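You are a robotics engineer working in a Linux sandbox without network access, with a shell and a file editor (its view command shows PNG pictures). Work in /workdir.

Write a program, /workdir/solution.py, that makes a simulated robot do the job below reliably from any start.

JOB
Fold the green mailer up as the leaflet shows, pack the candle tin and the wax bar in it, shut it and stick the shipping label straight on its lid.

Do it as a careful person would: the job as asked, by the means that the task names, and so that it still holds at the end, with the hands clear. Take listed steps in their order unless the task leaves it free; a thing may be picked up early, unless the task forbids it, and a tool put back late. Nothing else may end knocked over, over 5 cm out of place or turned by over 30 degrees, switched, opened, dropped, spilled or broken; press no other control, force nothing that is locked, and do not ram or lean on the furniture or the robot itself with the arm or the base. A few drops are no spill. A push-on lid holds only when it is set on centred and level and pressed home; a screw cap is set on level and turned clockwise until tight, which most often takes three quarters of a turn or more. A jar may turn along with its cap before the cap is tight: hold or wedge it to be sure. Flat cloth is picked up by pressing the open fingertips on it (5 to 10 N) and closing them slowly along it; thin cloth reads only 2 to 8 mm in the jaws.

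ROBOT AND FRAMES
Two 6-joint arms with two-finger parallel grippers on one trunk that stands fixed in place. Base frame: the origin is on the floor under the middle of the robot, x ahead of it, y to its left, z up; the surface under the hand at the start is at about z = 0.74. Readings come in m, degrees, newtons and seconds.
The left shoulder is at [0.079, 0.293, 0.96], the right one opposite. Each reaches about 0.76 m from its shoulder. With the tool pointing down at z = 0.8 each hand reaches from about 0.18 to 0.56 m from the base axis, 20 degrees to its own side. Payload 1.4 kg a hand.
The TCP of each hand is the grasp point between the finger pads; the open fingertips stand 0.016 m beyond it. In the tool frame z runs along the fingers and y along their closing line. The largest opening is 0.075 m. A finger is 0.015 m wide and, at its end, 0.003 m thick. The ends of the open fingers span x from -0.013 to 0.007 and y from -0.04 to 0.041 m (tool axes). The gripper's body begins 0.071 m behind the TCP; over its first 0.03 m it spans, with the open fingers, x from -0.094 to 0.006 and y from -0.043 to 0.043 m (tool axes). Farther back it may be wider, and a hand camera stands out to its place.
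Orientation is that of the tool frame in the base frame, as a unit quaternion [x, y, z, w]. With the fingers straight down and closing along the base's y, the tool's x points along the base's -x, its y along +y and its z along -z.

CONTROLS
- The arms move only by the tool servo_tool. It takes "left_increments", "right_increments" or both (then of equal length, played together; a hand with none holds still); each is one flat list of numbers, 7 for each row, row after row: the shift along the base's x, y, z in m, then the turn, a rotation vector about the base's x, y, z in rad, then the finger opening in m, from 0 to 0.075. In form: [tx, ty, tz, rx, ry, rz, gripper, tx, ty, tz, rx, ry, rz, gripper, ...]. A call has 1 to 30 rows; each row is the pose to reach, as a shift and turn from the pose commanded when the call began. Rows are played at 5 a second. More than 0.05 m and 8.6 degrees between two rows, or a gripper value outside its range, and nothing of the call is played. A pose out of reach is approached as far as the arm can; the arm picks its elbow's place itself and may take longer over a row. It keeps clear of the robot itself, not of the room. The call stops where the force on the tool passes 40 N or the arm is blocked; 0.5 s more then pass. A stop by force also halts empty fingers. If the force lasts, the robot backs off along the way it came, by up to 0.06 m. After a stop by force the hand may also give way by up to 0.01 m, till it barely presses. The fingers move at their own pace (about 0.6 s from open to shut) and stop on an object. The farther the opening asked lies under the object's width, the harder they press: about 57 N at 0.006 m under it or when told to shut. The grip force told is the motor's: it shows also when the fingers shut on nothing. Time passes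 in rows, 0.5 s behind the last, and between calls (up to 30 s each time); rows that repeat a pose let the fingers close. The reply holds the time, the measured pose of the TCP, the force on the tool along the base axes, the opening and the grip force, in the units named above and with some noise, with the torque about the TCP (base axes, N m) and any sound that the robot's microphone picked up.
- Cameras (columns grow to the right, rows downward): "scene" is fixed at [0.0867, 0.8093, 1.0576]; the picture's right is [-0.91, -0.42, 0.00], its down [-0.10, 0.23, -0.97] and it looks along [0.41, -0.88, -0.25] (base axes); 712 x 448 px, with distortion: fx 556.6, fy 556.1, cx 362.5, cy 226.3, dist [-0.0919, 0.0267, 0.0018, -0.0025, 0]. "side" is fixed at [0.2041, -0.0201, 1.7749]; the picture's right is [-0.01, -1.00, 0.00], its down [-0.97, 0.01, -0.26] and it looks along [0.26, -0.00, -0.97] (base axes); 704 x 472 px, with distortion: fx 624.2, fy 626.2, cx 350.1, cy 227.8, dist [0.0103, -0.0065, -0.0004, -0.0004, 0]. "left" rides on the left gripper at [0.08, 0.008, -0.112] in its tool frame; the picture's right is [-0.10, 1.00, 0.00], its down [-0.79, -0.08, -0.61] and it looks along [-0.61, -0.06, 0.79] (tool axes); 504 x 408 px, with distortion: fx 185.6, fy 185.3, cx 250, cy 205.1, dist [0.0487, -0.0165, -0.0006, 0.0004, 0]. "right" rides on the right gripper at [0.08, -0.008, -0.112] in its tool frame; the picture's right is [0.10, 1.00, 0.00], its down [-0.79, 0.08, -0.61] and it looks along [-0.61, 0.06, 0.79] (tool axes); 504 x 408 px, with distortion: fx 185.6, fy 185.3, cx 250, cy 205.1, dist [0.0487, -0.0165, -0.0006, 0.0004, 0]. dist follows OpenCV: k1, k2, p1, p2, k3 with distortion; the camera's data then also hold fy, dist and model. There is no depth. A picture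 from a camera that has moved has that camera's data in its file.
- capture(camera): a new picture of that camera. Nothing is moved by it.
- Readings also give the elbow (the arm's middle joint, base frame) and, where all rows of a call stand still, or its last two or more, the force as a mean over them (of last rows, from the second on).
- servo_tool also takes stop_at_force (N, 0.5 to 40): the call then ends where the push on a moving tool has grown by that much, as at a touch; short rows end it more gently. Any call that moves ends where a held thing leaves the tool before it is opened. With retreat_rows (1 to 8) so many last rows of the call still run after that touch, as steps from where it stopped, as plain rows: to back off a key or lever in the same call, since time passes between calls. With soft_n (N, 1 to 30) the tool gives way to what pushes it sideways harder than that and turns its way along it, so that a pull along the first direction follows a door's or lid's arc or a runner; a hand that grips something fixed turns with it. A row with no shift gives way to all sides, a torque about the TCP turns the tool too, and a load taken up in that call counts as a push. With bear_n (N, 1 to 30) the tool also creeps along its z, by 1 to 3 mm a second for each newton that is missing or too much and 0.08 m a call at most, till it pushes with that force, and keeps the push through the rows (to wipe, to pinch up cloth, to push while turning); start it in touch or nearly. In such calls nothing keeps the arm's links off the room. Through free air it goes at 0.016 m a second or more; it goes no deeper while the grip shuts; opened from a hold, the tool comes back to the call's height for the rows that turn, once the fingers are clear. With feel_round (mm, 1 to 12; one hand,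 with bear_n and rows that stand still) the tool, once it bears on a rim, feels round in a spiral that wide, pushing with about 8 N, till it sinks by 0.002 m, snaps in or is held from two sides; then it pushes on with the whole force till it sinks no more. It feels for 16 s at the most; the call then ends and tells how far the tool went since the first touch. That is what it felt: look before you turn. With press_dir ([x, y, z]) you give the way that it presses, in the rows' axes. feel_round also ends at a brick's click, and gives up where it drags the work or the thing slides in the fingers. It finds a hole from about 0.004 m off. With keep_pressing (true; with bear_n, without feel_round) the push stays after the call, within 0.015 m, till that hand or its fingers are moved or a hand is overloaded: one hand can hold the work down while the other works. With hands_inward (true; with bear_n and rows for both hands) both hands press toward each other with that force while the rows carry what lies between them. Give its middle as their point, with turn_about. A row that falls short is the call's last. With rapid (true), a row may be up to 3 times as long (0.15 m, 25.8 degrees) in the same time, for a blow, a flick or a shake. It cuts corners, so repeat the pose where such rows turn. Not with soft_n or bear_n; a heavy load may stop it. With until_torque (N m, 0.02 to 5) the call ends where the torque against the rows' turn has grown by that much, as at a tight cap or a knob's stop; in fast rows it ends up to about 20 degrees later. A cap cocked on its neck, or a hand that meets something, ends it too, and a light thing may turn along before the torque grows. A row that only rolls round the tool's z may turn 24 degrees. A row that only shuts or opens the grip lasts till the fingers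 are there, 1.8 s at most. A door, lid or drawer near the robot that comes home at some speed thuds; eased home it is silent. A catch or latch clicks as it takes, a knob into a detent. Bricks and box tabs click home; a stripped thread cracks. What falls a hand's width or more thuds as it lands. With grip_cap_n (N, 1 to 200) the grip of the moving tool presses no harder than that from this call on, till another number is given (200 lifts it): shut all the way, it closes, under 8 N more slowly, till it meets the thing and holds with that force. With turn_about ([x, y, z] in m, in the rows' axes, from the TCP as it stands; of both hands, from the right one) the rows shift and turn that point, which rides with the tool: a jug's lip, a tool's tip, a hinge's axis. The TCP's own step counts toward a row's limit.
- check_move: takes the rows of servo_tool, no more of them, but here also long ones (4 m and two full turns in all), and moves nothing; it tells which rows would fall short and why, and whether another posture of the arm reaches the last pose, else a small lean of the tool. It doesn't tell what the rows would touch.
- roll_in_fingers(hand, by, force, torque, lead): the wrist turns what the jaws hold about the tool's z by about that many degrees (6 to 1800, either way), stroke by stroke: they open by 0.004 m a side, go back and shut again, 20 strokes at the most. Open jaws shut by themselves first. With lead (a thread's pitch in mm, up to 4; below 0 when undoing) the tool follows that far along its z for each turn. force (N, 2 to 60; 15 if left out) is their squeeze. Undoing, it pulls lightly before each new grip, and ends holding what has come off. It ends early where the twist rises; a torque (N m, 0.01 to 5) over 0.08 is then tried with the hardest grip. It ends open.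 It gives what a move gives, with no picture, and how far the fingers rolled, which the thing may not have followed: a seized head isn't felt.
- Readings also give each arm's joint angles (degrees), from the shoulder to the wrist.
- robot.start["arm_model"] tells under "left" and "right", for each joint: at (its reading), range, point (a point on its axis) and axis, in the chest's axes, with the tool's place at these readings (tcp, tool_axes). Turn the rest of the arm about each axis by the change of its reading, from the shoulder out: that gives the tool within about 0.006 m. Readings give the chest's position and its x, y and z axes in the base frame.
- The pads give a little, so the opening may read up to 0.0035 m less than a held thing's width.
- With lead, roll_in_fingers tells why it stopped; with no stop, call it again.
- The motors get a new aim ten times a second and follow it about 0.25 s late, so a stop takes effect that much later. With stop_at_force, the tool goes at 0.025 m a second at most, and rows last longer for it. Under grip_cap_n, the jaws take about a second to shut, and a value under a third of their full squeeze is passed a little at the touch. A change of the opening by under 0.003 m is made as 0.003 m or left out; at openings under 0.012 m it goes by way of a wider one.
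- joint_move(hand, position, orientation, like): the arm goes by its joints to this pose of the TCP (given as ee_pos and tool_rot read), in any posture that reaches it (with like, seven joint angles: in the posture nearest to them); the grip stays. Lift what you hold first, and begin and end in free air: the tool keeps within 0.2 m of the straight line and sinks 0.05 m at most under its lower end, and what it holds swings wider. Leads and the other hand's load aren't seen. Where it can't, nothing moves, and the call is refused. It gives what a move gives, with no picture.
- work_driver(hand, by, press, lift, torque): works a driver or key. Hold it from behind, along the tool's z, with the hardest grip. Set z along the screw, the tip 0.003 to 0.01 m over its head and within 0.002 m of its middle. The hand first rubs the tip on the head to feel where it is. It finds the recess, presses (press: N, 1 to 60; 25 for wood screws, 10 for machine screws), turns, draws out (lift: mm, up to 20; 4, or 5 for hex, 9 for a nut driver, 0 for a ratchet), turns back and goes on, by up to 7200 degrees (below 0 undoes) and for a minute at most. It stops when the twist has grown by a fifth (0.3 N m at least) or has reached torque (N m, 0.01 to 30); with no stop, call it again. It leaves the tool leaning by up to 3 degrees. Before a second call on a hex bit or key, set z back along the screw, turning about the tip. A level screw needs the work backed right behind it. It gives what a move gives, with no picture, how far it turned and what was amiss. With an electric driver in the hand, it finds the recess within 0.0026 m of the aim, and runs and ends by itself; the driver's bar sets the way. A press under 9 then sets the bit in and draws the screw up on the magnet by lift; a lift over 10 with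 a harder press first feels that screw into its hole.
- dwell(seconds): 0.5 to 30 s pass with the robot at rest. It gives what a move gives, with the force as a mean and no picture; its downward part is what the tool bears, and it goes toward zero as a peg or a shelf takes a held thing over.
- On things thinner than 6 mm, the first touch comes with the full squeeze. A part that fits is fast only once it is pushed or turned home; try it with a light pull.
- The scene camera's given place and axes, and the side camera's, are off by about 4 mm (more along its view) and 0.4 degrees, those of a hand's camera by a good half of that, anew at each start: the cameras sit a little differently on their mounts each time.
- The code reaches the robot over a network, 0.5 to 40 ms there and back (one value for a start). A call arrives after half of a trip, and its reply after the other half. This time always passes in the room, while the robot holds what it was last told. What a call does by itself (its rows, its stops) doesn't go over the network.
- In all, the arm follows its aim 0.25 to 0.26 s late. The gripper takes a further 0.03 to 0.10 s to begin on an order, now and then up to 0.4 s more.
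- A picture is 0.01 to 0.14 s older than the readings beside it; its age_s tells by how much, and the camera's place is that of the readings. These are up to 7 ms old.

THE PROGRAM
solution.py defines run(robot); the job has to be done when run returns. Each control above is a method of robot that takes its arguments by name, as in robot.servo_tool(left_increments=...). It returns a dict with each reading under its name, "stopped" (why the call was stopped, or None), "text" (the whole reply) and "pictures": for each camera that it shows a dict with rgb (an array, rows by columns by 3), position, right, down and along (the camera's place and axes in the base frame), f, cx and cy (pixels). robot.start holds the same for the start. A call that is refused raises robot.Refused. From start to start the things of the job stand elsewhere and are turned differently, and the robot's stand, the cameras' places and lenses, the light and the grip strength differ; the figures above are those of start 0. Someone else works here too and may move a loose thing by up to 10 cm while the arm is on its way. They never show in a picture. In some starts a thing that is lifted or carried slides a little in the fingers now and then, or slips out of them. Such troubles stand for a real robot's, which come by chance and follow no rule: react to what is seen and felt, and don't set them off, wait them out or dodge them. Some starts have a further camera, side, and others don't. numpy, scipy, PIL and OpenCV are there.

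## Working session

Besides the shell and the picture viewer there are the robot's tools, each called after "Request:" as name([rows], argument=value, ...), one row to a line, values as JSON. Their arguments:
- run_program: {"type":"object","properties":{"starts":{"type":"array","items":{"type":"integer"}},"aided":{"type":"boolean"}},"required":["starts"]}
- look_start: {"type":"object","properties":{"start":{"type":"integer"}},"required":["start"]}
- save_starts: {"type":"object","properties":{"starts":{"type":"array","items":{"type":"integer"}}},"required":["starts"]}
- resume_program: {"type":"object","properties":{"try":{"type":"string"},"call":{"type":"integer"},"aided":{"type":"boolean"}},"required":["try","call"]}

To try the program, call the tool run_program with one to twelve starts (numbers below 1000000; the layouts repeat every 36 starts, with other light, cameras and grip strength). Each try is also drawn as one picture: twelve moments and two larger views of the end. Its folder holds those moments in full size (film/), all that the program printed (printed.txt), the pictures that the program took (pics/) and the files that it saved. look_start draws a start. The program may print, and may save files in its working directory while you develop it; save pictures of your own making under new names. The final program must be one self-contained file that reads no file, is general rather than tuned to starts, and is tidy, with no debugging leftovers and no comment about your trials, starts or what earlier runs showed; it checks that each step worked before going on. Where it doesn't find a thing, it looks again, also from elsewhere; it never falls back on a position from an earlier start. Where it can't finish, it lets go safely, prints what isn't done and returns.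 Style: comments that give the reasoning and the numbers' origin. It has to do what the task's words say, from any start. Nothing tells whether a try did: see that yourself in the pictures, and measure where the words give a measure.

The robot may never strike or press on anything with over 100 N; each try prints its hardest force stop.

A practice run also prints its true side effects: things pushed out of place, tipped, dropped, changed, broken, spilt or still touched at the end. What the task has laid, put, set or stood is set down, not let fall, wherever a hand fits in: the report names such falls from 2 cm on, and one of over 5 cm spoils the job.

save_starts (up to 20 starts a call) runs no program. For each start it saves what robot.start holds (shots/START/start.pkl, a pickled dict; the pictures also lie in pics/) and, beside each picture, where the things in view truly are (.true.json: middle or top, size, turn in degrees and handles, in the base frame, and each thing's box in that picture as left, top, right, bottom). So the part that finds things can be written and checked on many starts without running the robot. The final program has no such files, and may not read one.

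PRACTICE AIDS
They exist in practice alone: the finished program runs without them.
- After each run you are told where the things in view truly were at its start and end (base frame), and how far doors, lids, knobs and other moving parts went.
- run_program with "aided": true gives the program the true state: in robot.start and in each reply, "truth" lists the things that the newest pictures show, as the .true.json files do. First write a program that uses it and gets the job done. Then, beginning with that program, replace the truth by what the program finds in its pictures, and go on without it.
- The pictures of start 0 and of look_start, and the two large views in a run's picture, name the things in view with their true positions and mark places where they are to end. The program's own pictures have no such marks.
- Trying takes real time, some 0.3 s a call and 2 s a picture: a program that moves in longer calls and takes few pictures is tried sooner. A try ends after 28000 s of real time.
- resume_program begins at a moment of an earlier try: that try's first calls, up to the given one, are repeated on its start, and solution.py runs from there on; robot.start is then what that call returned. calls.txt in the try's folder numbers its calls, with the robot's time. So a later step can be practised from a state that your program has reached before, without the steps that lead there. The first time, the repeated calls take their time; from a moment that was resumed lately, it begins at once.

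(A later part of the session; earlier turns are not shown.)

Request:
run_program(starts=[5,9,11,12,13,15,16,17,18,19,24,27], aided=true)

```text
start 5: the program ran to its end; ended at 811 s after 732 calls; force stops 0; side effects: none; picture: runs/100_start5/film.png
truly, at the start (base frame, m): green mailer middle [0.376, 0.122, 0.741], turned -66.0 degrees; candle tin middle [0.327, 0.472, 0.75], turned -60.0 degrees; green mailer inside top [0.38, 0.124, 0.743], turned -66.0 degrees; wax bar middle [0.517, 0.379, 0.749], turned -30.0 degrees; shipping label middle [0.504, -0.11, 0.815], turned -114.0 degrees; green mailer left inner wall middle [0.299, 0.3, 0.741], turned to -0.0 degrees (shut 90.0, open 0.0); green mailer left wall top middle [0.312, 0.269, 0.741], turned to -0.0 degrees (shut 90.0, open 0.0); green mailer left outer wall middle [0.326, 0.237, 0.741], turned to -0.0 degrees (shut 90.0, open 0.0); green mailer left back ear middle [0.402, 0.253, 0.741], turned to 0.0 degrees (shut 90.0, open 0.0); green mailer left front ear middle [0.262, 0.193, 0.741], turned to -0.0 degrees (shut 90.0, open 0.0); green mailer left lid wing middle [0.475, 0.279, 0.741], turned to 0.0 degrees (shut 90.0, open 0.0); green mailer back wall middle [0.448, 0.153, 0.741], turned to -0.0 degrees (shut 90.0, open 0.0); green mailer front wall middle [0.305, 0.091, 0.741], turned to 0.0 degrees (shut 90.0, open 0.0); green mailer lid middle [0.518, 0.184, 0.741], turned to -0.0 degrees (shut 90.0, open 0.0); green mailer tuck flap middle [0.584, 0.213, 0.741], turned to -0.0 degrees (shut 90.0, open 0.0); label feeder middle [0.544, -0.128, 0.777], turned -114.0 degrees
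truly, at the end (base frame, m): shipping label middle [0.449, 0.057, 0.804], turned -91.0 degrees; green mailer right wall top middle [0.446, -0.013, 0.805], turned to 80.1 degrees (shut 90.0, open 0.0); green mailer left wall top middle [0.453, 0.167, 0.804], turned to 94.3 degrees (shut 90.0, open 0.0); green mailer right front ear middle [0.419, -0.012, 0.772], turned to 89.4 degrees (shut 90.0, open 0.0); green mailer right outer wall middle [0.446, -0.017, 0.773], turned to 89.6 degrees (shut 90.0, open 0.0); green mailer right lid wing middle [0.448, -0.006, 0.78], turned to 89.1 degrees (shut 90.0, open 0.0); green mailer right inner wall middle [0.446, -0.01, 0.775], turned to 99.2 degrees (shut 90.0, open 0.0); green mailer left outer wall middle [0.453, 0.17, 0.773], turned to 89.6 degrees (shut 90.0, open 0.0); green mailer left inner wall middle [0.453, 0.163, 0.773], turned to 85.0 degrees (shut 90.0, open 0.0); label feeder middle [0.544, -0.128, 0.777], turned -114.0 degrees; green mailer lid middle [0.45, 0.077, 0.802], turned to 91.5 degrees (shut 90.0, open 0.0); green mailer front wall middle [0.403, 0.079, 0.773], turned to 89.2 degrees (shut 90.0, open 0.0); green mailer tuck flap middle [0.406, 0.078, 0.772], turned to 88.1 degrees (shut 90.0, open 0.0); green mailer back wall middle [0.495, 0.075, 0.773], turned to 91.2 degrees (shut 90.0, open 0.0); folded teal t-shirt middle [0.442, 0.685, 0.771], turned -89.0 degrees
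truly, parts that move: green mailer left inner wall turns from 90 (shut) to 0 (open) degrees: -0 at the start, -0 to 110.1 on the way, 85 at the end; green mailer left wall top turns from 90 (shut) to 0 (open) degrees: -0 at the start, -0 to 100.7 on the way, 94.3 at the end; green mailer left outer wall turns from 90 (shut) to 0 (open) degrees: -0 at the start, -1 to 90.5 on the way, 89.6 at the end; green mailer left back ear turns from 90 (shut) to 0 (open) degrees: 0 at the start, 0 to 120.8 on the way, 89.8 at the end; green mailer left front ear turns from 90 (shut) to 0 (open) degrees: -0 at the start, -0 to 155.5 on the way, 89.8 at the end; green mailer left lid wing turns from 90 (shut) to 0 (open) degrees: 0 at the start, 0 to 172 on the way, 92 at the end; green mailer back wall turns from 90 (shut) to 0 (open) degrees: -0 at the start, -0.1 to 118.6 on the way, 91.2 at the end; green mailer front wall turns from 90 (shut) to 0 (open) degrees: 0 at the start, -29.3 to 111.7 on the way, 89.2 at the end

start 9: the program ran to its end; ended at 1123 s after 1063 calls; force stops 0; side effects: sp mailer flap is still touched; picture: runs/100_start9/film.png
truly, at the start (base frame, m): green mailer middle [0.513, -0.048, 0.741], turned 105.0 degrees; candle tin middle [0.45, 0.362, 0.75], turned -122.0 degrees; green mailer inside top [0.51, -0.049, 0.743], turned 105.0 degrees; wax bar middle [0.709, 0.394, 0.749], turned -113.0 degrees; shipping label middle [0.62, -0.273, 0.815], turned -96.0 degrees; green mailer tuck flap middle [0.294, -0.109, 0.741], turned to -0.0 degrees (shut 90.0, open 0.0); green mailer right lid wing middle [0.337, 0.012, 0.741], turned to 0.0 degrees (shut 90.0, open 0.0); green mailer lid middle [0.364, -0.089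, 0.741], turned to -0.0 degrees (shut 90.0, open 0.0); green mailer right back ear middle [0.41, 0.038, 0.741], turned to 0.0 degrees (shut 90.0, open 0.0); green mailer right inner wall middle [0.462, 0.139, 0.741], turned to -0.0 degrees (shut 90.0, open 0.0); green mailer left lid wing middle [0.393, -0.19, 0.741], turned to 0.0 degrees (shut 90.0, open 0.0); green mailer right wall top middle [0.471, 0.106, 0.741], turned to -0.0 degrees (shut 90.0, open 0.0); green mailer back wall middle [0.438, -0.069, 0.741], turned to -0.0 degrees (shut 90.0, open 0.0); green mailer right outer wall middle [0.48, 0.072, 0.741], turned to -0.0 degrees (shut 90.0, open 0.0); green mailer left back ear middle [0.469, -0.175, 0.741], turned to 0.0 degrees (shut 90.0, open 0.0); green mailer right front ear middle [0.558, 0.078, 0.741], turned to -0.0 degrees (shut 90.0, open 0.0)
truly, at the end (base frame, m): green mailer middle [0.405, 0.03, 0.741], turned -137.0 degrees; candle tin middle [0.393, 0.002, 0.753], turned -169.0 degrees; green mailer inside top [0.408, 0.027, 0.743], turned -137.0 degrees; wax bar middle [0.433, 0.052, 0.752], turned 133.0 degrees; shipping label middle [0.402, -0.021, 0.815], turned -122.0 degrees; green mailer back wall middle [0.437, -0.004, 0.773], turned to 90.4 degrees (shut 90.0, open 0.0); green mailer right lid wing middle [0.344, -0.023, 0.812], turned to 91.9 degrees (shut 90.0, open 0.0); green mailer right wall top middle [0.339, -0.032, 0.805], turned to 79.9 degrees (shut 90.0, open 0.0); green mailer lid middle [0.412, 0.023, 0.831], turned to 53.9 degrees (shut 90.0, open 0.0); green mailer right inner wall middle [0.342, -0.029, 0.775], turned to 99.4 degrees (shut 90.0, open 0.0); green mailer right outer wall middle [0.337, -0.034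, 0.773], turned to 89.6 degrees (shut 90.0, open 0.0); green mailer right front ear middle [0.322, -0.012, 0.771], turned to 89.4 degrees (shut 90.0, open 0.0); green mailer tuck flap middle [0.37, 0.067, 0.87], turned to 7.0 degrees (shut 90.0, open 0.0); green mailer front wall middle [0.374, 0.064, 0.773], turned to 90.4 degrees (shut 90.0, open 0.0); green mailer left inner wall middle [0.468, 0.089, 0.774], turned to 91.0 degrees (shut 90.0, open 0.0); label feeder middle [0.664, -0.278, 0.777], turned -96.0 degrees
truly, parts that move: green mailer tuck flap turns from 90 (shut) to 0 (open) degrees: -0 at the start, -44 to 110.6 on the way, 7 at the end; green mailer right lid wing turns from 90 (shut) to 0 (open) degrees: 0 at the start, 0 to 172 on the way, 91.9 at the end; green mailer lid turns from 90 (shut) to 0 (open) degrees: -0 at the start, -26.4 to 88.6 on the way, 53.9 at the end; green mailer right back ear turns from 90 (shut) to 0 (open) degrees: 0 at the start, -0.1 to 129.3 on the way, 89.4 at the end; green mailer right inner wall turns from 90 (shut) to 0 (open) degrees: -0 at the start, -0 to 111 on the way, 99.4 at the end; green mailer left lid wing turns from 90 (shut) to 0 (open) degrees: 0 at the start, -0.2 to 172 on the way, 92.2 at the end; green mailer right wall top turns from 90 (shut) to 0 (open) degrees: -0 at the start, -0 to 98.6 on the way, 79.9 at the end; green mailer back wall turns from 90 (shut) to 0 (open) degrees: -0 at the start, -0 to 105.3 on the way, 90.4 at the end

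start 11: the program ran to its end; ended at 960 s after 893 calls; force stops 0; side effects: none; picture: runs/100_start11/film.png
truly, at the start (base frame, m): green mailer middle [0.336, -0.042, 0.741], turned -111.0 degrees; candle tin middle [0.528, 0.185, 0.75], turned -75.0 degrees; green mailer inside top [0.34, -0.043, 0.743], turned -111.0 degrees; wax bar middle [0.439, 0.279, 0.749], turned -125.0 degrees; shipping label middle [0.362, -0.444, 0.815], turned -94.0 degrees; green mailer right outer wall middle [0.291, -0.158, 0.741], turned to -0.0 degrees (shut 90.0, open 0.0); green mailer right back ear middle [0.368, -0.172, 0.741], turned to 0.0 degrees (shut 90.0, open 0.0); green mailer right wall top middle [0.279, -0.191, 0.741], turned to -0.0 degrees (shut 90.0, open 0.0); green mailer right front ear middle [0.225, -0.117, 0.741], turned to -0.0 degrees (shut 90.0, open 0.0); folded teal t-shirt middle [0.442, 0.485, 0.771], turned -89.0 degrees; green mailer back wall middle [0.409, -0.07, 0.741], turned to -0.0 degrees (shut 90.0, open 0.0); green mailer front wall middle [0.264, -0.014, 0.741], turned to 0.0 degrees (shut 90.0, open 0.0); green mailer right inner wall middle [0.267, -0.223, 0.741], turned to -0.0 degrees (shut 90.0, open 0.0); folded blue t-shirt middle [0.445, 0.489, 0.75], turned -91.0 degrees; green mailer right lid wing middle [0.442, -0.195, 0.741], turned to 0.0 degrees (shut 90.0, open 0.0); green mailer lid middle [0.48, -0.097, 0.741], turned to -0.0 degrees (shut 90.0, open 0.0)
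truly, at the end (base frame, m): shipping label middle [0.431, -0.029, 0.804], turned -93.0 degrees; green mailer right wall top middle [0.429, -0.098, 0.805], turned to 79.1 degrees (shut 90.0, open 0.0); green mailer left wall top middle [0.442, 0.081, 0.805], turned to 79.9 degrees (shut 90.0, open 0.0); green mailer right front ear middle [0.402, -0.096, 0.772], turned to 89.4 degrees (shut 90.0, open 0.0); green mailer right outer wall middle [0.428, -0.102, 0.773], turned to 89.7 degrees (shut 90.0, open 0.0); green mailer right inner wall middle [0.429, -0.095, 0.775], turned to 100.1 degrees (shut 90.0, open 0.0); green mailer right lid wing middle [0.431, -0.09, 0.78], turned to 91.7 degrees (shut 90.0, open 0.0); green mailer left outer wall middle [0.442, 0.085, 0.773], turned to 89.6 degrees (shut 90.0, open 0.0); green mailer left inner wall middle [0.442, 0.078, 0.775], turned to 99.3 degrees (shut 90.0, open 0.0); green mailer front wall middle [0.389, -0.005, 0.773], turned to 89.2 degrees (shut 90.0, open 0.0); green mailer lid middle [0.436, -0.009, 0.802], turned to 91.5 degrees (shut 90.0, open 0.0); green mailer tuck flap middle [0.392, -0.005, 0.772], turned to 88.1 degrees (shut 90.0, open 0.0); label feeder middle [0.406, -0.446, 0.777], turned -94.0 degrees; green mailer back wall middle [0.481, -0.012, 0.773], turned to 91.2 degrees (shut 90.0, open 0.0); folded teal t-shirt middle [0.442, 0.485, 0.771], turned -89.0 degrees; folded blue t-shirt middle [0.445, 0.489, 0.75], turned -91.0 degrees
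truly, parts that move: green mailer right outer wall turns from 90 (shut) to 0 (open) degrees: -0 at the start, -7.6 to 90.4 on the way, 89.7 at the end; green mailer right back ear turns from 90 (shut) to 0 (open) degrees: 0 at the start, 0 to 124.5 on the way, 89.4 at the end; green mailer right wall top turns from 90 (shut) to 0 (open) degrees: -0 at the start, -0 to 98.2 on the way, 79.1 at the end; green mailer right front ear turns from 90 (shut) to 0 (open) degrees: -0 at the start, -0 to 159.3 on the way, 89.4 at the end; green mailer back wall turns from 90 (shut) to 0 (open) degrees: -0 at the start, -0.1 to 115.9 on the way, 91.2 at the end; green mailer front wall turns from 90 (shut) to 0 (open) degrees: 0 at the start, -24.6 to 111.8 on the way, 89.2 at the end; green mailer right inner wall turns from 90 (shut) to 0 (open) degrees: -0 at the start, -0 to 112.2 on the way, 100.1 at the end; green mailer right lid wing turns from 90 (shut) to 0 (open) degrees: 0 at the start, 0 to 172 on the way, 91.7 at the end

start 12: the program ran to its end; ended at 548 s after 500 calls; force stops 0; side effects: none; picture: runs/100_start12/film.png
truly, at the start (base frame, m): green mailer middle [0.451, 0.124, 0.741], turned -62.0 degrees; candle tin middle [0.506, 0.386, 0.75], turned -77.0 degrees; green mailer inside top [0.454, 0.126, 0.743], turned -62.0 degrees; wax bar middle [0.643, 0.379, 0.749], turned -54.0 degrees; shipping label middle [0.578, -0.313, 0.815], turned -80.0 degrees; green mailer left inner wall middle [0.36, 0.295, 0.741], turned to -0.0 degrees (shut 90.0, open 0.0); green mailer left wall top middle [0.376, 0.265, 0.741], turned to -0.0 degrees (shut 90.0, open 0.0); green mailer left outer wall middle [0.392, 0.234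, 0.741], turned to -0.0 degrees (shut 90.0, open 0.0); green mailer left front ear middle [0.331, 0.185, 0.741], turned to -0.0 degrees (shut 90.0, open 0.0); green mailer left back ear middle [0.466, 0.257, 0.741], turned to 0.0 degrees (shut 90.0, open 0.0); green mailer front wall middle [0.382, 0.087, 0.741], turned to 0.0 degrees (shut 90.0, open 0.0); green mailer right front ear middle [0.435, -0.009, 0.741], turned to -0.0 degrees (shut 90.0, open 0.0); green mailer left lid wing middle [0.537, 0.288, 0.741], turned to 0.0 degrees (shut 90.0, open 0.0); green mailer back wall middle [0.52, 0.16, 0.741], turned to -0.0 degrees (shut 90.0, open 0.0); green mailer right outer wall middle [0.509, 0.013, 0.741], turned to -0.0 degrees (shut 90.0, open 0.0); green mailer right wall top middle [0.525, -0.017, 0.741], turned to -0.0 degrees (shut 90.0, open 0.0)
truly, at the end (base frame, m): green mailer middle [0.456, 0.013, 0.741], turned -90.0 degrees; candle tin middle [0.46, -0.016, 0.753], turned -80.0 degrees; green mailer inside top [0.46, 0.013, 0.743], turned -90.0 degrees; wax bar middle [0.507, 0.44, 0.749], turned -2.0 degrees; shipping label middle [0.578, -0.313, 0.815], turned -80.0 degrees; green mailer left lid wing middle [0.499, 0.118, 0.849], turned to 0.5 degrees (shut 90.0, open 0.0); green mailer left wall top middle [0.456, 0.104, 0.805], turned to 80.2 degrees (shut 90.0, open 0.0); green mailer left outer wall middle [0.457, 0.107, 0.773], turned to 89.6 degrees (shut 90.0, open 0.0); green mailer left inner wall middle [0.456, 0.1, 0.775], turned to 99.1 degrees (shut 90.0, open 0.0); green mailer tuck flap middle [0.493, 0.013, 0.922], turned to 0.1 degrees (shut 90.0, open 0.0); green mailer lid middle [0.498, 0.013, 0.849], turned to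 4.1 degrees (shut 90.0, open 0.0); green mailer front wall middle [0.41, 0.014, 0.773], turned to 90.6 degrees (shut 90.0, open 0.0); green mailer right lid wing middle [0.497, -0.092, 0.849], turned to 1.4 degrees (shut 90.0, open 0.0); green mailer right wall top middle [0.455, -0.077, 0.805], turned to 80.0 degrees (shut 90.0, open 0.0); green mailer back wall middle [0.502, 0.013, 0.773], turned to 90.4 degrees (shut 90.0, open 0.0); green mailer right outer wall middle [0.455, -0.08, 0.773], turned to 89.6 degrees (shut 90.0, open 0.0)
truly, parts that move: green mailer left inner wall turns from 90 (shut) to 0 (open) degrees: -0 at the start, -0.2 to 110.6 on the way, 99.1 at the end; green mailer left wall top turns from 90 (shut) to 0 (open) degrees: -0 at the start, -0.2 to 101.7 on the way, 80.2 at the end; green mailer left outer wall turns from 90 (shut) to 0 (open) degrees: -0 at the start, -1.1 to 93.3 on the way, 89.6 at the end; green mailer left front ear turns from 90 (shut) to 0 (open) degrees: -0 at the start, -0 to 155.8 on the way, 89.4 at the end; green mailer left back ear turns from 90 (shut) to 0 (open) degrees: 0 at the start, 0 to 131.1 on the way, 89.4 at the end; green mailer front wall turns from 90 (shut) to 0 (open) degrees: 0 at the start, -28.4 to 111.2 on the way, 90.6 at the end; green mailer right front ear turns from 90 (shut) to 0 (open) degrees: -0 at the start, -0 to 154.6 on the way, 89.4 at the end; green mailer left lid wing turns from 90 (shut) to 0 (open) degrees: 0 at the start, 0 to 0.6 on the way, 0.5 at the end

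start 13: the program ran to its end; ended at 878 s after 879 calls; force stops 0; side effects: none; picture: runs/100_start13/film.png
truly, at the start (base frame, m): green mailer middle [0.488, 0.045, 0.741], turned 118.0 degrees; candle tin middle [0.682, 0.336, 0.75], turned -88.0 degrees; green mailer inside top [0.484, 0.043, 0.743], turned 118.0 degrees; wax bar middle [0.571, 0.271, 0.749], turned -94.0 degrees; shipping label middle [0.596, -0.249, 0.815], turned -70.0 degrees; green mailer tuck flap middle [0.288, -0.063, 0.741], turned to -0.0 degrees (shut 90.0, open 0.0); green mailer lid middle [0.352, -0.028, 0.741], turned to -0.0 degrees (shut 90.0, open 0.0); green mailer left lid wing middle [0.402, -0.12, 0.741], turned to 0.0 degrees (shut 90.0, open 0.0); green mailer back wall middle [0.419, 0.008, 0.741], turned to -0.0 degrees (shut 90.0, open 0.0); green mailer left back ear middle [0.473, -0.088, 0.741], turned to 0.0 degrees (shut 90.0, open 0.0); green mailer right lid wing middle [0.303, 0.064, 0.741], turned to 0.0 degrees (shut 90.0, open 0.0); green mailer right back ear middle [0.368, 0.106, 0.741], turned to 0.0 degrees (shut 90.0, open 0.0); green mailer left outer wall middle [0.547, -0.065, 0.741], turned to -0.0 degrees (shut 90.0, open 0.0); green mailer left wall top middle [0.564, -0.095, 0.741], turned to -0.0 degrees (shut 90.0, open 0.0); green mailer left inner wall middle [0.58, -0.125, 0.741], turned to -0.0 degrees (shut 90.0, open 0.0); green mailer right outer wall middle [0.428, 0.155, 0.741], turned to -0.0 degrees (shut 90.0, open 0.0)
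truly, at the end (base frame, m): shipping label middle [0.448, -0.032, 0.804], turned -94.0 degrees; green mailer right wall top middle [0.444, -0.104, 0.805], turned to 80.0 degrees (shut 90.0, open 0.0); green mailer left wall top middle [0.456, 0.076, 0.804], turned to 94.3 degrees (shut 90.0, open 0.0); green mailer right front ear middle [0.417, -0.102, 0.772], turned to 89.4 degrees (shut 90.0, open 0.0); green mailer right outer wall middle [0.444, -0.108, 0.773], turned to 89.6 degrees (shut 90.0, open 0.0); green mailer right inner wall middle [0.444, -0.101, 0.775], turned to 99.2 degrees (shut 90.0, open 0.0); green mailer right lid wing middle [0.447, -0.096, 0.78], turned to 91.4 degrees (shut 90.0, open 0.0); green mailer left outer wall middle [0.457, 0.079, 0.773], turned to 89.6 degrees (shut 90.0, open 0.0); green mailer left lid wing middle [0.458, 0.066, 0.78], turned to 93.2 degrees (shut 90.0, open 0.0); green mailer left inner wall middle [0.456, 0.072, 0.773], turned to 85.0 degrees (shut 90.0, open 0.0); green mailer front wall middle [0.403, -0.011, 0.773], turned to 89.2 degrees (shut 90.0, open 0.0); green mailer tuck flap middle [0.406, -0.011, 0.772], turned to 88.1 degrees (shut 90.0, open 0.0); green mailer lid middle [0.45, -0.014, 0.802], turned to 91.5 degrees (shut 90.0, open 0.0); green mailer back wall middle [0.496, -0.017, 0.773], turned to 91.2 degrees (shut 90.0, open 0.0); label feeder middle [0.637, -0.234, 0.777], turned -70.0 degrees
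truly, parts that move: green mailer tuck flap turns from 90 (shut) to 0 (open) degrees: -0 at the start, -3.2 to 115.1 on the way, 88.1 at the end; green mailer lid turns from 90 (shut) to 0 (open) degrees: -0 at the start, -18.4 to 91.5 on the way, 91.5 at the end; green mailer left lid wing turns from 90 (shut) to 0 (open) degrees: 0 at the start, 0 to 172 on the way, 93.2 at the end; green mailer back wall turns from 90 (shut) to 0 (open) degrees: -0 at the start, -0 to 116.5 on the way, 91.2 at the end; green mailer left back ear turns from 90 (shut) to 0 (open) degrees: 0 at the start, 0 to 122.1 on the way, 89.9 at the end; green mailer right lid wing turns from 90 (shut) to 0 (open) degrees: 0 at the start, 0 to 172 on the way, 91.4 at the end; green mailer right back ear turns from 90 (shut) to 0 (open) degrees: 0 at the start, -1.8 to 150.1 on the way, 89.4 at the end; green mailer left outer wall turns from 90 (shut) to 0 (open) degrees: -0 at the start, -0 to 90.4 on the way, 89.6 at the end

start 15: the program ran to its end; ended at 720 s after 675 calls; force stops 0; side effects: none; picture: runs/100_start15/film.png
truly, at the start (base frame, m): green mailer middle [0.336, -0.006, 0.741], turned -78.0 degrees; candle tin middle [0.315, 0.319, 0.75], turned 108.0 degrees; green mailer inside top [0.34, -0.005, 0.743], turned -78.0 degrees; wax bar middle [0.437, 0.314, 0.749], turned -19.0 degrees; shipping label middle [0.477, -0.394, 0.815], turned -105.0 degrees; green mailer left inner wall middle [0.296, 0.184, 0.741], turned to -0.0 degrees (shut 90.0, open 0.0); green mailer left wall top middle [0.303, 0.151, 0.741], turned to -0.0 degrees (shut 90.0, open 0.0); green mailer left outer wall middle [0.311, 0.116, 0.741], turned to -0.0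 degrees (shut 90.0, open 0.0); green mailer front wall middle [0.26, -0.022, 0.741], turned to -0.0 degrees (shut 90.0, open 0.0); green mailer left back ear middle [0.388, 0.118, 0.741], turned to 0.0 degrees (shut 90.0, open 0.0); green mailer right front ear middle [0.284, -0.129, 0.741], turned to -0.0 degrees (shut 90.0, open 0.0); green mailer right outer wall middle [0.362, -0.128, 0.741], turned to -0.0 degrees (shut 90.0, open 0.0); green mailer left lid wing middle [0.465, 0.128, 0.741], turned to 0.0 degrees (shut 90.0, open 0.0); green mailer left front ear middle [0.239, 0.086, 0.741], turned to -0.0 degrees (shut 90.0, open 0.0); green mailer right wall top middle [0.369, -0.162, 0.741], turned to -0.0 degrees (shut 90.0, open 0.0); green mailer back wall middle [0.413, 0.01, 0.741], turned to -0.0 degrees (shut 90.0, open 0.0)
truly, at the end (base frame, m): shipping label middle [0.448, -0.012, 0.804], turned -96.0 degrees; green mailer right wall top middle [0.442, -0.084, 0.805], turned to 79.9 degrees (shut 90.0, open 0.0); green mailer left wall top middle [0.464, 0.095, 0.804], turned to 94.4 degrees (shut 90.0, open 0.0); green mailer right front ear middle [0.416, -0.08, 0.772], turned to 89.4 degrees (shut 90.0, open 0.0); green mailer right outer wall middle [0.442, -0.087, 0.773], turned to 89.6 degrees (shut 90.0, open 0.0); green mailer right inner wall middle [0.443, -0.08, 0.775], turned to 99.4 degrees (shut 90.0, open 0.0); green mailer right lid wing middle [0.445, -0.075, 0.78], turned to 92.8 degrees (shut 90.0, open 0.0); green mailer left outer wall middle [0.465, 0.099, 0.773], turned to 89.6 degrees (shut 90.0, open 0.0); green mailer left inner wall middle [0.464, 0.092, 0.773], turned to 84.9 degrees (shut 90.0, open 0.0); green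 mailer front wall middle [0.407, 0.012, 0.773], turned to 89.2 degrees (shut 90.0, open 0.0); green mailer tuck flap middle [0.41, 0.011, 0.772], turned to 88.1 degrees (shut 90.0, open 0.0); green mailer lid middle [0.453, 0.006, 0.802], turned to 91.5 degrees (shut 90.0, open 0.0); green mailer back wall middle [0.499, 0.0, 0.773], turned to 91.2 degrees (shut 90.0, open 0.0); label feeder middle [0.519, -0.405, 0.777], turned -105.0 degrees; folded teal t-shirt middle [0.442, 0.485, 0.771], turned -89.0 degrees; folded blue t-shirt middle [0.445, 0.489, 0.75], turned -91.0 degrees
truly, parts that move: green mailer left inner wall turns from 90 (shut) to 0 (open) degrees: -0 at the start, -0 to 107.3 on the way, 84.9 at the end; green mailer left wall top turns from 90 (shut) to 0 (open) degrees: -0 at the start, -0 to 101 on the way, 94.4 at the end; green mailer left outer wall turns from 90 (shut) to 0 (open) degrees: -0 at the start, -0 to 90.4 on the way, 89.6 at the end; green mailer front wall turns from 90 (shut) to 0 (open) degrees: -0 at the start, -26.3 to 112.3 on the way, 89.2 at the end; green mailer left back ear turns from 90 (shut) to 0 (open) degrees: 0 at the start, 0 to 122 on the way, 89.6 at the end; green mailer right front ear turns from 90 (shut) to 0 (open) degrees: -0 at the start, -0 to 146.9 on the way, 89.4 at the end; green mailer right outer wall turns from 90 (shut) to 0 (open) degrees: -0 at the start, -6.9 to 90.4 on the way, 89.6 at the end; green mailer left lid wing turns from 90 (shut) to 0 (open) degrees: 0 at the start, 0 to 172 on the way, 89 at the end

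start 16: the program ran to its end; ended at 841 s after 751 calls; force stops 0; side effects: none; picture: runs/100_start16/film.png
truly, at the start (base frame, m): green mailer middle [0.478, -0.036, 0.741], turned -62.0 degrees; candle tin middle [0.428, 0.285, 0.75], turned 74.0 degrees; green mailer inside top [0.481, -0.034, 0.743], turned -62.0 degrees; wax bar middle [0.482, 0.201, 0.749], turned 0.0 degrees; shipping label middle [0.641, -0.398, 0.815], turned -82.0 degrees; green mailer front wall middle [0.409, -0.073, 0.741], turned to 0.0 degrees (shut 90.0, open 0.0); green mailer left inner wall middle [0.385, 0.135, 0.741], turned to -0.0 degrees (shut 90.0, open 0.0); green mailer left wall top middle [0.401, 0.105, 0.741], turned to -0.0 degrees (shut 90.0, open 0.0); green mailer left front ear middle [0.358, 0.025, 0.741], turned to -0.0 degrees (shut 90.0, open 0.0); green mailer right front ear middle [0.463, -0.169, 0.741], turned to -0.0 degrees (shut 90.0, open 0.0); green mailer left outer wall middle [0.418, 0.074, 0.741], turned to -0.0 degrees (shut 90.0, open 0.0); green mailer left back ear middle [0.492, 0.097, 0.741], turned to 0.0 degrees (shut 90.0, open 0.0); green mailer right outer wall middle [0.537, -0.146, 0.741], turned to -0.0 degrees (shut 90.0, open 0.0); green mailer right wall top middle [0.554, -0.176, 0.741], turned to -0.0 degrees (shut 90.0, open 0.0); green mailer back wall middle [0.546, 0.001, 0.741], turned to -0.0 degrees (shut 90.0, open 0.0); green mailer right inner wall middle [0.57, -0.206, 0.741], turned to -0.0 degrees (shut 90.0, open 0.0)
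truly, at the end (base frame, m): shipping label middle [0.434, -0.023, 0.804], turned -95.0 degrees; green mailer right wall top middle [0.424, -0.092, 0.805], turned to 79.2 degrees (shut 90.0, open 0.0); green mailer left wall top middle [0.446, 0.087, 0.804], turned to 94.2 degrees (shut 90.0, open 0.0); green mailer right front ear middle [0.398, -0.089, 0.772], turned to 89.4 degrees (shut 90.0, open 0.0); green mailer right outer wall middle [0.424, -0.095, 0.773], turned to 89.7 degrees (shut 90.0, open 0.0); green mailer right inner wall middle [0.425, -0.088, 0.775], turned to 100.0 degrees (shut 90.0, open 0.0); green mailer right lid wing middle [0.427, -0.083, 0.78], turned to 91.8 degrees (shut 90.0, open 0.0); green mailer left outer wall middle [0.447, 0.091, 0.773], turned to 89.6 degrees (shut 90.0, open 0.0); green mailer left lid wing middle [0.447, 0.078, 0.78], turned to 91.5 degrees (shut 90.0, open 0.0); green mailer left inner wall middle [0.446, 0.083, 0.773], turned to 85.1 degrees (shut 90.0, open 0.0); green mailer front wall middle [0.389, 0.003, 0.773], turned to 89.2 degrees (shut 90.0, open 0.0); green mailer tuck flap middle [0.392, 0.003, 0.772], turned to 88.1 degrees (shut 90.0, open 0.0); green mailer lid middle [0.435, -0.002, 0.802], turned to 91.5 degrees (shut 90.0, open 0.0); green mailer back wall middle [0.481, -0.008, 0.773], turned to 91.2 degrees (shut 90.0, open 0.0); folded teal t-shirt middle [0.542, 0.535, 0.771], turned -89.0 degrees; label feeder middle [0.685, -0.392, 0.777], turned -81.0 degrees
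truly, parts that move: green mailer front wall turns from 90 (shut) to 0 (open) degrees: 0 at the start, -30.4 to 111.9 on the way, 89.2 at the end; green mailer left inner wall turns from 90 (shut) to 0 (open) degrees: -0 at the start, -0 to 110 on the way, 85.1 at the end; green mailer left wall top turns from 90 (shut) to 0 (open) degrees: -0 at the start, -0 to 101.8 on the way, 94.2 at the end; green mailer left front ear turns from 90 (shut) to 0 (open) degrees: -0 at the start, -0 to 158.1 on the way, 90 at the end; green mailer right front ear turns from 90 (shut) to 0 (open) degrees: -0 at the start, -0 to 144.1 on the way, 89.4 at the end; green mailer left outer wall turns from 90 (shut) to 0 (open) degrees: -0 at the start, -0 to 90.9 on the way, 89.6 at the end; green mailer left back ear turns from 90 (shut) to 0 (open) degrees: 0 at the start, 0 to 126.4 on the way, 90 at the end; green mailer right outer wall turns from 90 (shut) to 0 (open) degrees: -0 at the start, -7 to 90.4 on the way, 89.7 at the end

start 17: the program ran to its end; ended at 801 s after 784 calls; force stops 0; side effects: none; picture: runs/100_start17/film.png
truly, at the start (base frame, m): green mailer middle [0.376, -0.084, 0.741], turned -63.0 degrees; candle tin middle [0.363, 0.27, 0.75], turned -69.0 degrees; green mailer inside top [0.379, -0.083, 0.743], turned -63.0 degrees; wax bar middle [0.452, 0.159, 0.749], turned -151.0 degrees; shipping label middle [0.505, -0.394, 0.815], turned -62.0 degrees; green mailer right front ear middle [0.358, -0.217, 0.741], turned to -0.0 degrees (shut 90.0, open 0.0); green mailer front wall middle [0.306, -0.12, 0.741], turned to 0.0 degrees (shut 90.0, open 0.0); green mailer right outer wall middle [0.433, -0.196, 0.741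], turned to -0.0 degrees (shut 90.0, open 0.0); green mailer right wall top middle [0.448, -0.227, 0.741], turned to -0.0 degrees (shut 90.0, open 0.0); green mailer right back ear middle [0.494, -0.148, 0.741], turned to 0.0 degrees (shut 90.0, open 0.0); green mailer right inner wall middle [0.464, -0.257, 0.741], turned to -0.0 degrees (shut 90.0, open 0.0); green mailer back wall middle [0.445, -0.049, 0.741], turned to -0.0 degrees (shut 90.0, open 0.0); green mailer left inner wall middle [0.287, 0.088, 0.741], turned to -0.0 degrees (shut 90.0, open 0.0); green mailer left wall top middle [0.303, 0.058, 0.741], turned to -0.0 degrees (shut 90.0, open 0.0); green mailer left outer wall middle [0.319, 0.027, 0.741], turned to -0.0 degrees (shut 90.0, open 0.0); green mailer left front ear middle [0.258, -0.021, 0.741], turned to -0.0 degrees (shut 90.0, open 0.0)
truly, at the end (base frame, m): green mailer middle [0.442, -0.018, 0.741], turned -95.0 degrees; shipping label middle [0.438, -0.036, 0.804], turned -93.0 degrees; green mailer right wall top middle [0.435, -0.108, 0.805], turned to 80.3 degrees (shut 90.0, open 0.0); green mailer left wall top middle [0.449, 0.072, 0.804], turned to 94.2 degrees (shut 90.0, open 0.0); green mailer right front ear middle [0.408, -0.106, 0.772], turned to 89.4 degrees (shut 90.0, open 0.0); green mailer right outer wall middle [0.434, -0.111, 0.773], turned to 89.6 degrees (shut 90.0, open 0.0); green mailer right inner wall middle [0.435, -0.104, 0.775], turned to 99.0 degrees (shut 90.0, open 0.0); green mailer right lid wing middle [0.437, -0.099, 0.78], turned to 93.5 degrees (shut 90.0, open 0.0); green mailer left outer wall middle [0.449, 0.075, 0.773], turned to 89.6 degrees (shut 90.0, open 0.0); green mailer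 left lid wing middle [0.45, 0.062, 0.78], turned to 92.9 degrees (shut 90.0, open 0.0); green mailer left inner wall middle [0.449, 0.068, 0.773], turned to 85.1 degrees (shut 90.0, open 0.0); green mailer front wall middle [0.395, -0.014, 0.773], turned to 89.2 degrees (shut 90.0, open 0.0); green mailer tuck flap middle [0.398, -0.015, 0.772], turned to 88.1 degrees (shut 90.0, open 0.0); green mailer lid middle [0.442, -0.018, 0.802], turned to 91.5 degrees (shut 90.0, open 0.0); green mailer back wall middle [0.487, -0.022, 0.773], turned to 91.2 degrees (shut 90.0, open 0.0); label feeder middle [0.544, -0.374, 0.777], turned -62.0 degrees
truly, parts that move: green mailer right front ear turns from 90 (shut) to 0 (open) degrees: -0 at the start, -0 to 158.3 on the way, 89.4 at the end; green mailer front wall turns from 90 (shut) to 0 (open) degrees: 0 at the start, -24.4 to 112.1 on the way, 89.2 at the end; green mailer right outer wall turns from 90 (shut) to 0 (open) degrees: -0 at the start, -6.9 to 90.4 on the way, 89.6 at the end; green mailer right wall top turns from 90 (shut) to 0 (open) degrees: -0 at the start, -0 to 98.3 on the way, 80.3 at the end; green mailer right back ear turns from 90 (shut) to 0 (open) degrees: 0 at the start, -0.1 to 140.2 on the way, 89.4 at the end; green mailer right inner wall turns from 90 (shut) to 0 (open) degrees: -0 at the start, -0 to 104.4 on the way, 99 at the end; green mailer back wall turns from 90 (shut) to 0 (open) degrees: -0 at the start, -0 to 118.3 on the way, 91.2 at the end; green mailer left inner wall turns from 90 (shut) to 0 (open) degrees: -0 at the start, -0 to 111.3 on the way, 85.1 at the end

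start 18: the program ran to its end; ended at 898 s after 867 calls; force stops 0; side effects: none; picture: runs/100_start18/film.png
truly, at the start (base frame, m): green mailer middle [0.521, -0.042, 0.741], turned 128.0 degrees; candle tin middle [0.46, 0.294, 0.75], turned 82.0 degrees; green mailer inside top [0.518, -0.045, 0.743], turned 128.0 degrees; wax bar middle [0.667, 0.323, 0.749], turned 159.0 degrees; shipping label middle [0.584, -0.333, 0.815], turned -108.0 degrees; green mailer tuck flap middle [0.343, -0.183, 0.741], turned to -0.0 degrees (shut 90.0, open 0.0); green mailer right lid wing middle [0.335, -0.055, 0.741], turned to 0.0 degrees (shut 90.0, open 0.0); green mailer right inner wall middle [0.401, 0.11, 0.741], turned to -0.0 degrees (shut 90.0, open 0.0); green mailer lid middle [0.4, -0.138, 0.741], turned to -0.0 degrees (shut 90.0, open 0.0); green mailer right wall top middle [0.422, 0.083, 0.741], turned to -0.0 degrees (shut 90.0, open 0.0); green mailer right outer wall middle [0.443, 0.056, 0.741], turned to -0.0 degrees (shut 90.0, open 0.0); green mailer right back ear middle [0.393, -0.003, 0.741], turned to 0.0 degrees (shut 90.0, open 0.0); green mailer back wall middle [0.46, -0.091, 0.741], turned to -0.0 degrees (shut 90.0, open 0.0); green mailer left lid wing middle [0.465, -0.22, 0.741], turned to 0.0 degrees (shut 90.0, open 0.0); green mailer right front ear middle [0.513, 0.092, 0.741], turned to -0.0 degrees (shut 90.0, open 0.0); green mailer left back ear middle [0.529, -0.176, 0.741], turned to 0.0 degrees (shut 90.0, open 0.0)
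truly, at the end (base frame, m): shipping label middle [0.446, -0.012, 0.804], turned -93.0 degrees; green mailer right wall top middle [0.442, -0.085, 0.805], turned to 79.6 degrees (shut 90.0, open 0.0); green mailer left wall top middle [0.455, 0.095, 0.804], turned to 94.2 degrees (shut 90.0, open 0.0); green mailer right front ear middle [0.416, -0.083, 0.772], turned to 89.4 degrees (shut 90.0, open 0.0); green mailer right outer wall middle [0.442, -0.088, 0.773], turned to 89.6 degrees (shut 90.0, open 0.0); green mailer right inner wall middle [0.443, -0.081, 0.775], turned to 99.6 degrees (shut 90.0, open 0.0); green mailer right lid wing middle [0.445, -0.076, 0.78], turned to 92.0 degrees (shut 90.0, open 0.0); green mailer left outer wall middle [0.455, 0.098, 0.773], turned to 89.6 degrees (shut 90.0, open 0.0); green mailer left inner wall middle [0.455, 0.091, 0.773], turned to 85.2 degrees (shut 90.0, open 0.0); green mailer front wall middle [0.402, 0.008, 0.773], turned to 89.2 degrees (shut 90.0, open 0.0); green mailer tuck flap middle [0.405, 0.008, 0.772], turned to 88.1 degrees (shut 90.0, open 0.0); green mailer lid middle [0.449, 0.005, 0.802], turned to 91.5 degrees (shut 90.0, open 0.0); green mailer back wall middle [0.494, 0.002, 0.773], turned to 91.2 degrees (shut 90.0, open 0.0); label feeder middle [0.626, -0.347, 0.777], turned -108.0 degrees; folded teal t-shirt middle [0.542, 0.535, 0.771], turned -89.0 degrees; folded blue t-shirt middle [0.545, 0.539, 0.75], turned -91.0 degrees
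truly, parts that move: green mailer tuck flap turns from 90 (shut) to 0 (open) degrees: -0 at the start, -3.7 to 114.8 on the way, 88.1 at the end; green mailer right lid wing turns from 90 (shut) to 0 (open) degrees: 0 at the start, 0 to 172 on the way, 92 at the end; green mailer right inner wall turns from 90 (shut) to 0 (open) degrees: -0 at the start, -0 to 104.9 on the way, 99.6 at the end; green mailer lid turns from 90 (shut) to 0 (open) degrees: -0 at the start, -17.2 to 91.5 on the way, 91.5 at the end; green mailer right wall top turns from 90 (shut) to 0 (open) degrees: -0 at the start, -0 to 99.3 on the way, 79.6 at the end; green mailer right outer wall turns from 90 (shut) to 0 (open) degrees: -0 at the start, -6.7 to 90.4 on the way, 89.6 at the end; green mailer right back ear turns from 90 (shut) to 0 (open) degrees: 0 at the start, -0.1 to 132 on the way, 89.4 at the end; green mailer back wall turns from 90 (shut) to 0 (open) degrees: -0 at the start, -0 to 115 on the way, 91.2 at the end

start 19: the program ran to its end; ended at 350 s after 350 calls; force stops 0; side effects: sp mailer is still touched; picture: runs/100_start19/film.png
truly, at the start (base frame, m): green mailer middle [0.296, -0.057, 0.741], turned -94.0 degrees; candle tin middle [0.448, 0.355, 0.75], turned -129.0 degrees; green mailer inside top [0.3, -0.057, 0.743], turned -94.0 degrees; wax bar middle [0.308, 0.245, 0.749], turned -166.0 degrees; shipping label middle [0.37, -0.384, 0.815], turned -101.0 degrees; green mailer left inner wall middle [0.309, 0.136, 0.741], turned to -0.0 degrees (shut 90.0, open 0.0); green mailer left wall top middle [0.307, 0.102, 0.741], turned to -0.0 degrees (shut 90.0, open 0.0); green mailer left outer wall middle [0.305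, 0.068, 0.741], turned to -0.0 degrees (shut 90.0, open 0.0); green mailer left front ear middle [0.227, 0.058, 0.741], turned to -0.0 degrees (shut 90.0, open 0.0); green mailer left back ear middle [0.38, 0.048, 0.741], turned to 0.0 degrees (shut 90.0, open 0.0); green mailer right outer wall middle [0.287, -0.182, 0.741], turned to -0.0 degrees (shut 90.0, open 0.0); green mailer right back ear middle [0.365, -0.172, 0.741], turned to 0.0 degrees (shut 90.0, open 0.0); green mailer back wall middle [0.374, -0.062, 0.741], turned to -0.0 degrees (shut 90.0, open 0.0); green mailer right wall top middle [0.285, -0.217, 0.741], turned to -0.0 degrees (shut 90.0, open 0.0); green mailer right front ear middle [0.212, -0.162, 0.741], turned to -0.0 degrees (shut 90.0, open 0.0); green mailer front wall middle [0.218, -0.052, 0.741], turned to 0.0 degrees (shut 90.0, open 0.0)
truly, at the end (base frame, m): green mailer middle [0.332, -0.048, 0.741], turned -87.0 degrees; candle tin middle [0.448, 0.355, 0.75], turned -129.0 degrees; green mailer inside top [0.336, -0.047, 0.743], turned -87.0 degrees; wax bar middle [0.35, 0.295, 0.749], turned -180.0 degrees; shipping label middle [0.37, -0.384, 0.815], turned -101.0 degrees; green mailer right front ear middle [0.261, -0.161, 0.747], turned to 17.2 degrees (shut 90.0, open 0.0); green mailer front wall middle [0.255, -0.052, 0.742], turned to 0.0 degrees (shut 90.0, open 0.0); green mailer back wall middle [0.41, -0.043, 0.741], turned to 0.0 degrees (shut 90.0, open 0.0); green mailer right outer wall middle [0.339, -0.172, 0.741], turned to -0.0 degrees (shut 90.0, open 0.0); green mailer right wall top middle [0.34, -0.207, 0.742], turned to 0.1 degrees (shut 90.0, open 0.0); green mailer left outer wall middle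 [0.326, 0.077, 0.742], turned to 0.0 degrees (shut 90.0, open 0.0); green mailer right inner wall middle [0.342, -0.241, 0.742], turned to -0.0 degrees (shut 90.0, open 0.0); green mailer left front ear middle [0.25, 0.058, 0.742], turned to 0.0 degrees (shut 90.0, open 0.0); green mailer left back ear middle [0.403, 0.066, 0.742], turned to 0.0 degrees (shut 90.0, open 0.0); green mailer left wall top middle [0.324, 0.112, 0.742], turned to 0.1 degrees (shut 90.0, open 0.0); green mailer lid middle [0.486, -0.04, 0.741], turned to -0.0 degrees (shut 90.0, open 0.0)
truly, parts that move: green mailer left inner wall turns from 90 (shut) to 0 (open) degrees: -0 at the start, -0 to -0 on the way, -0 at the end; green mailer left wall top turns from 90 (shut) to 0 (open) degrees: -0 at the start, -0 to 0.1 on the way, 0.1 at the end; green mailer left outer wall turns from 90 (shut) to 0 (open) degrees: -0 at the start, -0 to -0 on the way, 0 at the end; green mailer left front ear turns from 90 (shut) to 0 (open) degrees: -0 at the start, -0 to -0 on the way, 0 at the end; green mailer left back ear turns from 90 (shut) to 0 (open) degrees: 0 at the start, 0 to 0 on the way, 0 at the end; green mailer right outer wall turns from 90 (shut) to 0 (open) degrees: -0 at the start, -0 to -0 on the way, -0 at the end; green mailer right back ear turns from 90 (shut) to 0 (open) degrees: 0 at the start, 0 to 0 on the way, 0 at the end; green mailer back wall turns from 90 (shut) to 0 (open) degrees: -0 at the start, -0 to -0 on the way, 0 at the end

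start 24: the program ran to its end; ended at 304 s after 235 calls; force stops 6, the hardest at 43 N; side effects: sp mailer is still touched; sp mailer right front ear is still touched; picture: runs/100_start24/film.png
truly, at the start (base frame, m): green mailer middle [0.322, 0.174, 0.741], turned -92.0 degrees; candle tin middle [0.456, 0.513, 0.75], turned 176.0 degrees; green mailer inside top [0.326, 0.174, 0.743], turned -92.0 degrees; wax bar middle [0.54, 0.401, 0.749], turned 84.0 degrees; shipping label middle [0.477, -0.217, 0.815], turned -61.0 degrees; green mailer right inner wall middle [0.316, -0.02, 0.741], turned to -0.0 degrees (shut 90.0, open 0.0); green mailer right wall top middle [0.317, 0.014, 0.741], turned to -0.0 degrees (shut 90.0, open 0.0); green mailer right outer wall middle [0.318, 0.049, 0.741], turned to -0.0 degrees (shut 90.0, open 0.0); green mailer right front ear middle [0.242, 0.067, 0.741], turned to -0.0 degrees (shut 90.0, open 0.0); green mailer right back ear middle [0.395, 0.061, 0.741], turned to 0.0 degrees (shut 90.0, open 0.0); green mailer front wall middle [0.245, 0.177, 0.741], turned to -0.0 degrees (shut 90.0, open 0.0); green mailer right lid wing middle [0.472, 0.064, 0.741], turned to 0.0 degrees (shut 90.0, open 0.0); folded teal t-shirt middle [0.442, 0.685, 0.771], turned -89.0 degrees; green mailer back wall middle [0.401, 0.171, 0.741], turned to -0.0 degrees (shut 90.0, open 0.0); folded blue t-shirt middle [0.445, 0.69, 0.75], turned -91.0 degrees; green mailer lid middle [0.477, 0.169, 0.741], turned to -0.0 degrees (shut 90.0, open 0.0)
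truly, at the end (base frame, m): green mailer middle [0.379, 0.149, 0.741], turned -87.0 degrees; candle tin middle [0.456, 0.513, 0.75], turned 176.0 degrees; green mailer inside top [0.383, 0.149, 0.743], turned -87.0 degrees; wax bar middle [0.54, 0.401, 0.749], turned 84.0 degrees; shipping label middle [0.477, -0.217, 0.815], turned -61.0 degrees; green mailer right front ear middle [0.308, 0.035, 0.742], turned to 0.3 degrees (shut 90.0, open 0.0); green mailer right outer wall middle [0.385, 0.024, 0.742], turned to 0.0 degrees (shut 90.0, open 0.0); green mailer right wall top middle [0.387, -0.01, 0.742], turned to 0.1 degrees (shut 90.0, open 0.0); green mailer back wall middle [0.457, 0.153, 0.742], turned to 0.0 degrees (shut 90.0, open 0.0); green mailer front wall middle [0.301, 0.145, 0.742], turned to 0.0 degrees (shut 90.0, open 0.0); green mailer left outer wall middle [0.372, 0.274, 0.742], turned to 0.0 degrees (shut 90.0, open 0.0); green mailer right inner wall middle [0.389, -0.044, 0.742], turned to -0.0 degrees (shut 90.0, open 0.0); green mailer left back ear middle [0.449, 0.263, 0.742], turned to 0.0 degrees (shut 90.0, open 0.0); green mailer left front ear middle [0.296, 0.255, 0.742], turned to 0.0 degrees (shut 90.0, open 0.0); green mailer left wall top middle [0.37, 0.309, 0.742], turned to 0.1 degrees (shut 90.0, open 0.0); green mailer right back ear middle [0.461, 0.043, 0.742], turned to 0.0 degrees (shut 90.0, open 0.0)
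truly, parts that move: green mailer right inner wall turns from 90 (shut) to 0 (open) degrees: -0 at the start, -0 to -0 on the way, -0 at the end; green mailer right wall top turns from 90 (shut) to 0 (open) degrees: -0 at the start, -0 to 0.1 on the way, 0.1 at the end; green mailer right outer wall turns from 90 (shut) to 0 (open) degrees: -0 at the start, -0 to -0 on the way, 0 at the end; green mailer right front ear turns from 90 (shut) to 0 (open) degrees: -0 at the start, -0 to 0.3 on the way, 0.3 at the end; green mailer right back ear turns from 90 (shut) to 0 (open) degrees: 0 at the start, 0 to 0 on the way, 0 at the end; green mailer front wall turns from 90 (shut) to 0 (open) degrees: -0 at the start, -0 to -0 on the way, 0 at the end; green mailer right lid wing turns from 90 (shut) to 0 (open) degrees: 0 at the start, 0 to 0 on the way, 0 at the end; green mailer back wall turns from 90 (shut) to 0 (open) degrees: -0 at the start, -0 to -0 on the way, 0 at the end

start 27: the program ran to its end; ended at 757 s after 695 calls; force stops 0; side effects: none; picture: runs/100_start27/film.png
truly, at the start (base frame, m): green mailer middle [0.461, 0.063, 0.741], turned -101.0 degrees; candle tin middle [0.617, 0.277, 0.75], turned 67.0 degrees; green mailer inside top [0.465, 0.062, 0.743], turned -101.0 degrees; wax bar middle [0.476, 0.412, 0.749], turned -109.0 degrees; shipping label middle [0.573, -0.211, 0.815], turned -86.0 degrees; green mailer right front ear middle [0.365, -0.03, 0.741], turned to -0.0 degrees (shut 90.0, open 0.0); green mailer front wall middle [0.385, 0.078, 0.741], turned to 0.0 degrees (shut 90.0, open 0.0); green mailer right outer wall middle [0.437, -0.06, 0.741], turned to -0.0 degrees (shut 90.0, open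 0.0); green mailer right wall top middle [0.43, -0.094, 0.741], turned to -0.0 degrees (shut 90.0, open 0.0); green mailer right inner wall middle [0.423, -0.127, 0.741], turned to -0.0 degrees (shut 90.0, open 0.0); green mailer left front ear middle [0.408, 0.186, 0.741], turned to -0.0 degrees (shut 90.0, open 0.0); green mailer left inner wall middle [0.499, 0.253, 0.741], turned to -0.0 degrees (shut 90.0, open 0.0); green mailer left wall top middle [0.493, 0.22, 0.741], turned to -0.0 degrees (shut 90.0, open 0.0); green mailer right back ear middle [0.515, -0.06, 0.741], turned to 0.0 degrees (shut 90.0, open 0.0); green mailer left outer wall middle [0.486, 0.186, 0.741], turned to -0.0 degrees (shut 90.0, open 0.0); green mailer back wall middle [0.538, 0.048, 0.741], turned to -0.0 degrees (shut 90.0, open 0.0)
truly, at the end (base frame, m): shipping label middle [0.432, -0.014, 0.804], turned -93.0 degrees; green mailer right wall top middle [0.428, -0.083, 0.805], turned to 79.4 degrees (shut 90.0, open 0.0); green mailer left wall top middle [0.438, 0.097, 0.804], turned to 94.3 degrees (shut 90.0, open 0.0); green mailer right front ear middle [0.402, -0.081, 0.772], turned to 89.4 degrees (shut 90.0, open 0.0); green mailer right outer wall middle [0.428, -0.086, 0.773], turned to 89.6 degrees (shut 90.0, open 0.0); green mailer right lid wing middle [0.431, -0.075, 0.78], turned to 89.7 degrees (shut 90.0, open 0.0); green mailer right inner wall middle [0.429, -0.079, 0.775], turned to 99.9 degrees (shut 90.0, open 0.0); green mailer left outer wall middle [0.438, 0.101, 0.773], turned to 89.6 degrees (shut 90.0, open 0.0); green mailer left inner wall middle [0.438, 0.094, 0.773], turned to 85.0 degrees (shut 90.0, open 0.0); green mailer lid middle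 [0.434, 0.007, 0.802], turned to 91.5 degrees (shut 90.0, open 0.0); green mailer front wall middle [0.386, 0.01, 0.773], turned to 89.2 degrees (shut 90.0, open 0.0); green mailer tuck flap middle [0.389, 0.01, 0.772], turned to 88.1 degrees (shut 90.0, open 0.0); green mailer back wall middle [0.479, 0.005, 0.773], turned to 91.2 degrees (shut 90.0, open 0.0); label feeder middle [0.617, -0.208, 0.777], turned -86.0 degrees
truly, parts that move: green mailer right front ear turns from 90 (shut) to 0 (open) degrees: -0 at the start, -0 to 153.3 on the way, 89.4 at the end; green mailer front wall turns from 90 (shut) to 0 (open) degrees: 0 at the start, -25.6 to 112.8 on the way, 89.2 at the end; green mailer right outer wall turns from 90 (shut) to 0 (open) degrees: -0 at the start, -7.2 to 90.4 on the way, 89.6 at the end; green mailer right wall top turns from 90 (shut) to 0 (open) degrees: -0 at the start, -0 to 98.5 on the way, 79.4 at the end; green mailer right inner wall turns from 90 (shut) to 0 (open) degrees: -0 at the start, -0 to 111.3 on the way, 99.9 at the end; green mailer left front ear turns from 90 (shut) to 0 (open) degrees: -0 at the start, -0 to 151 on the way, 89.4 at the end; green mailer left inner wall turns from 90 (shut) to 0 (open) degrees: -0 at the start, -0 to 111.7 on the way, 85 at the end; green mailer left wall top turns from 90 (shut) to 0 (open) degrees: -0 at the start, -0 to 101.5 on the way, 94.3 at the end
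```

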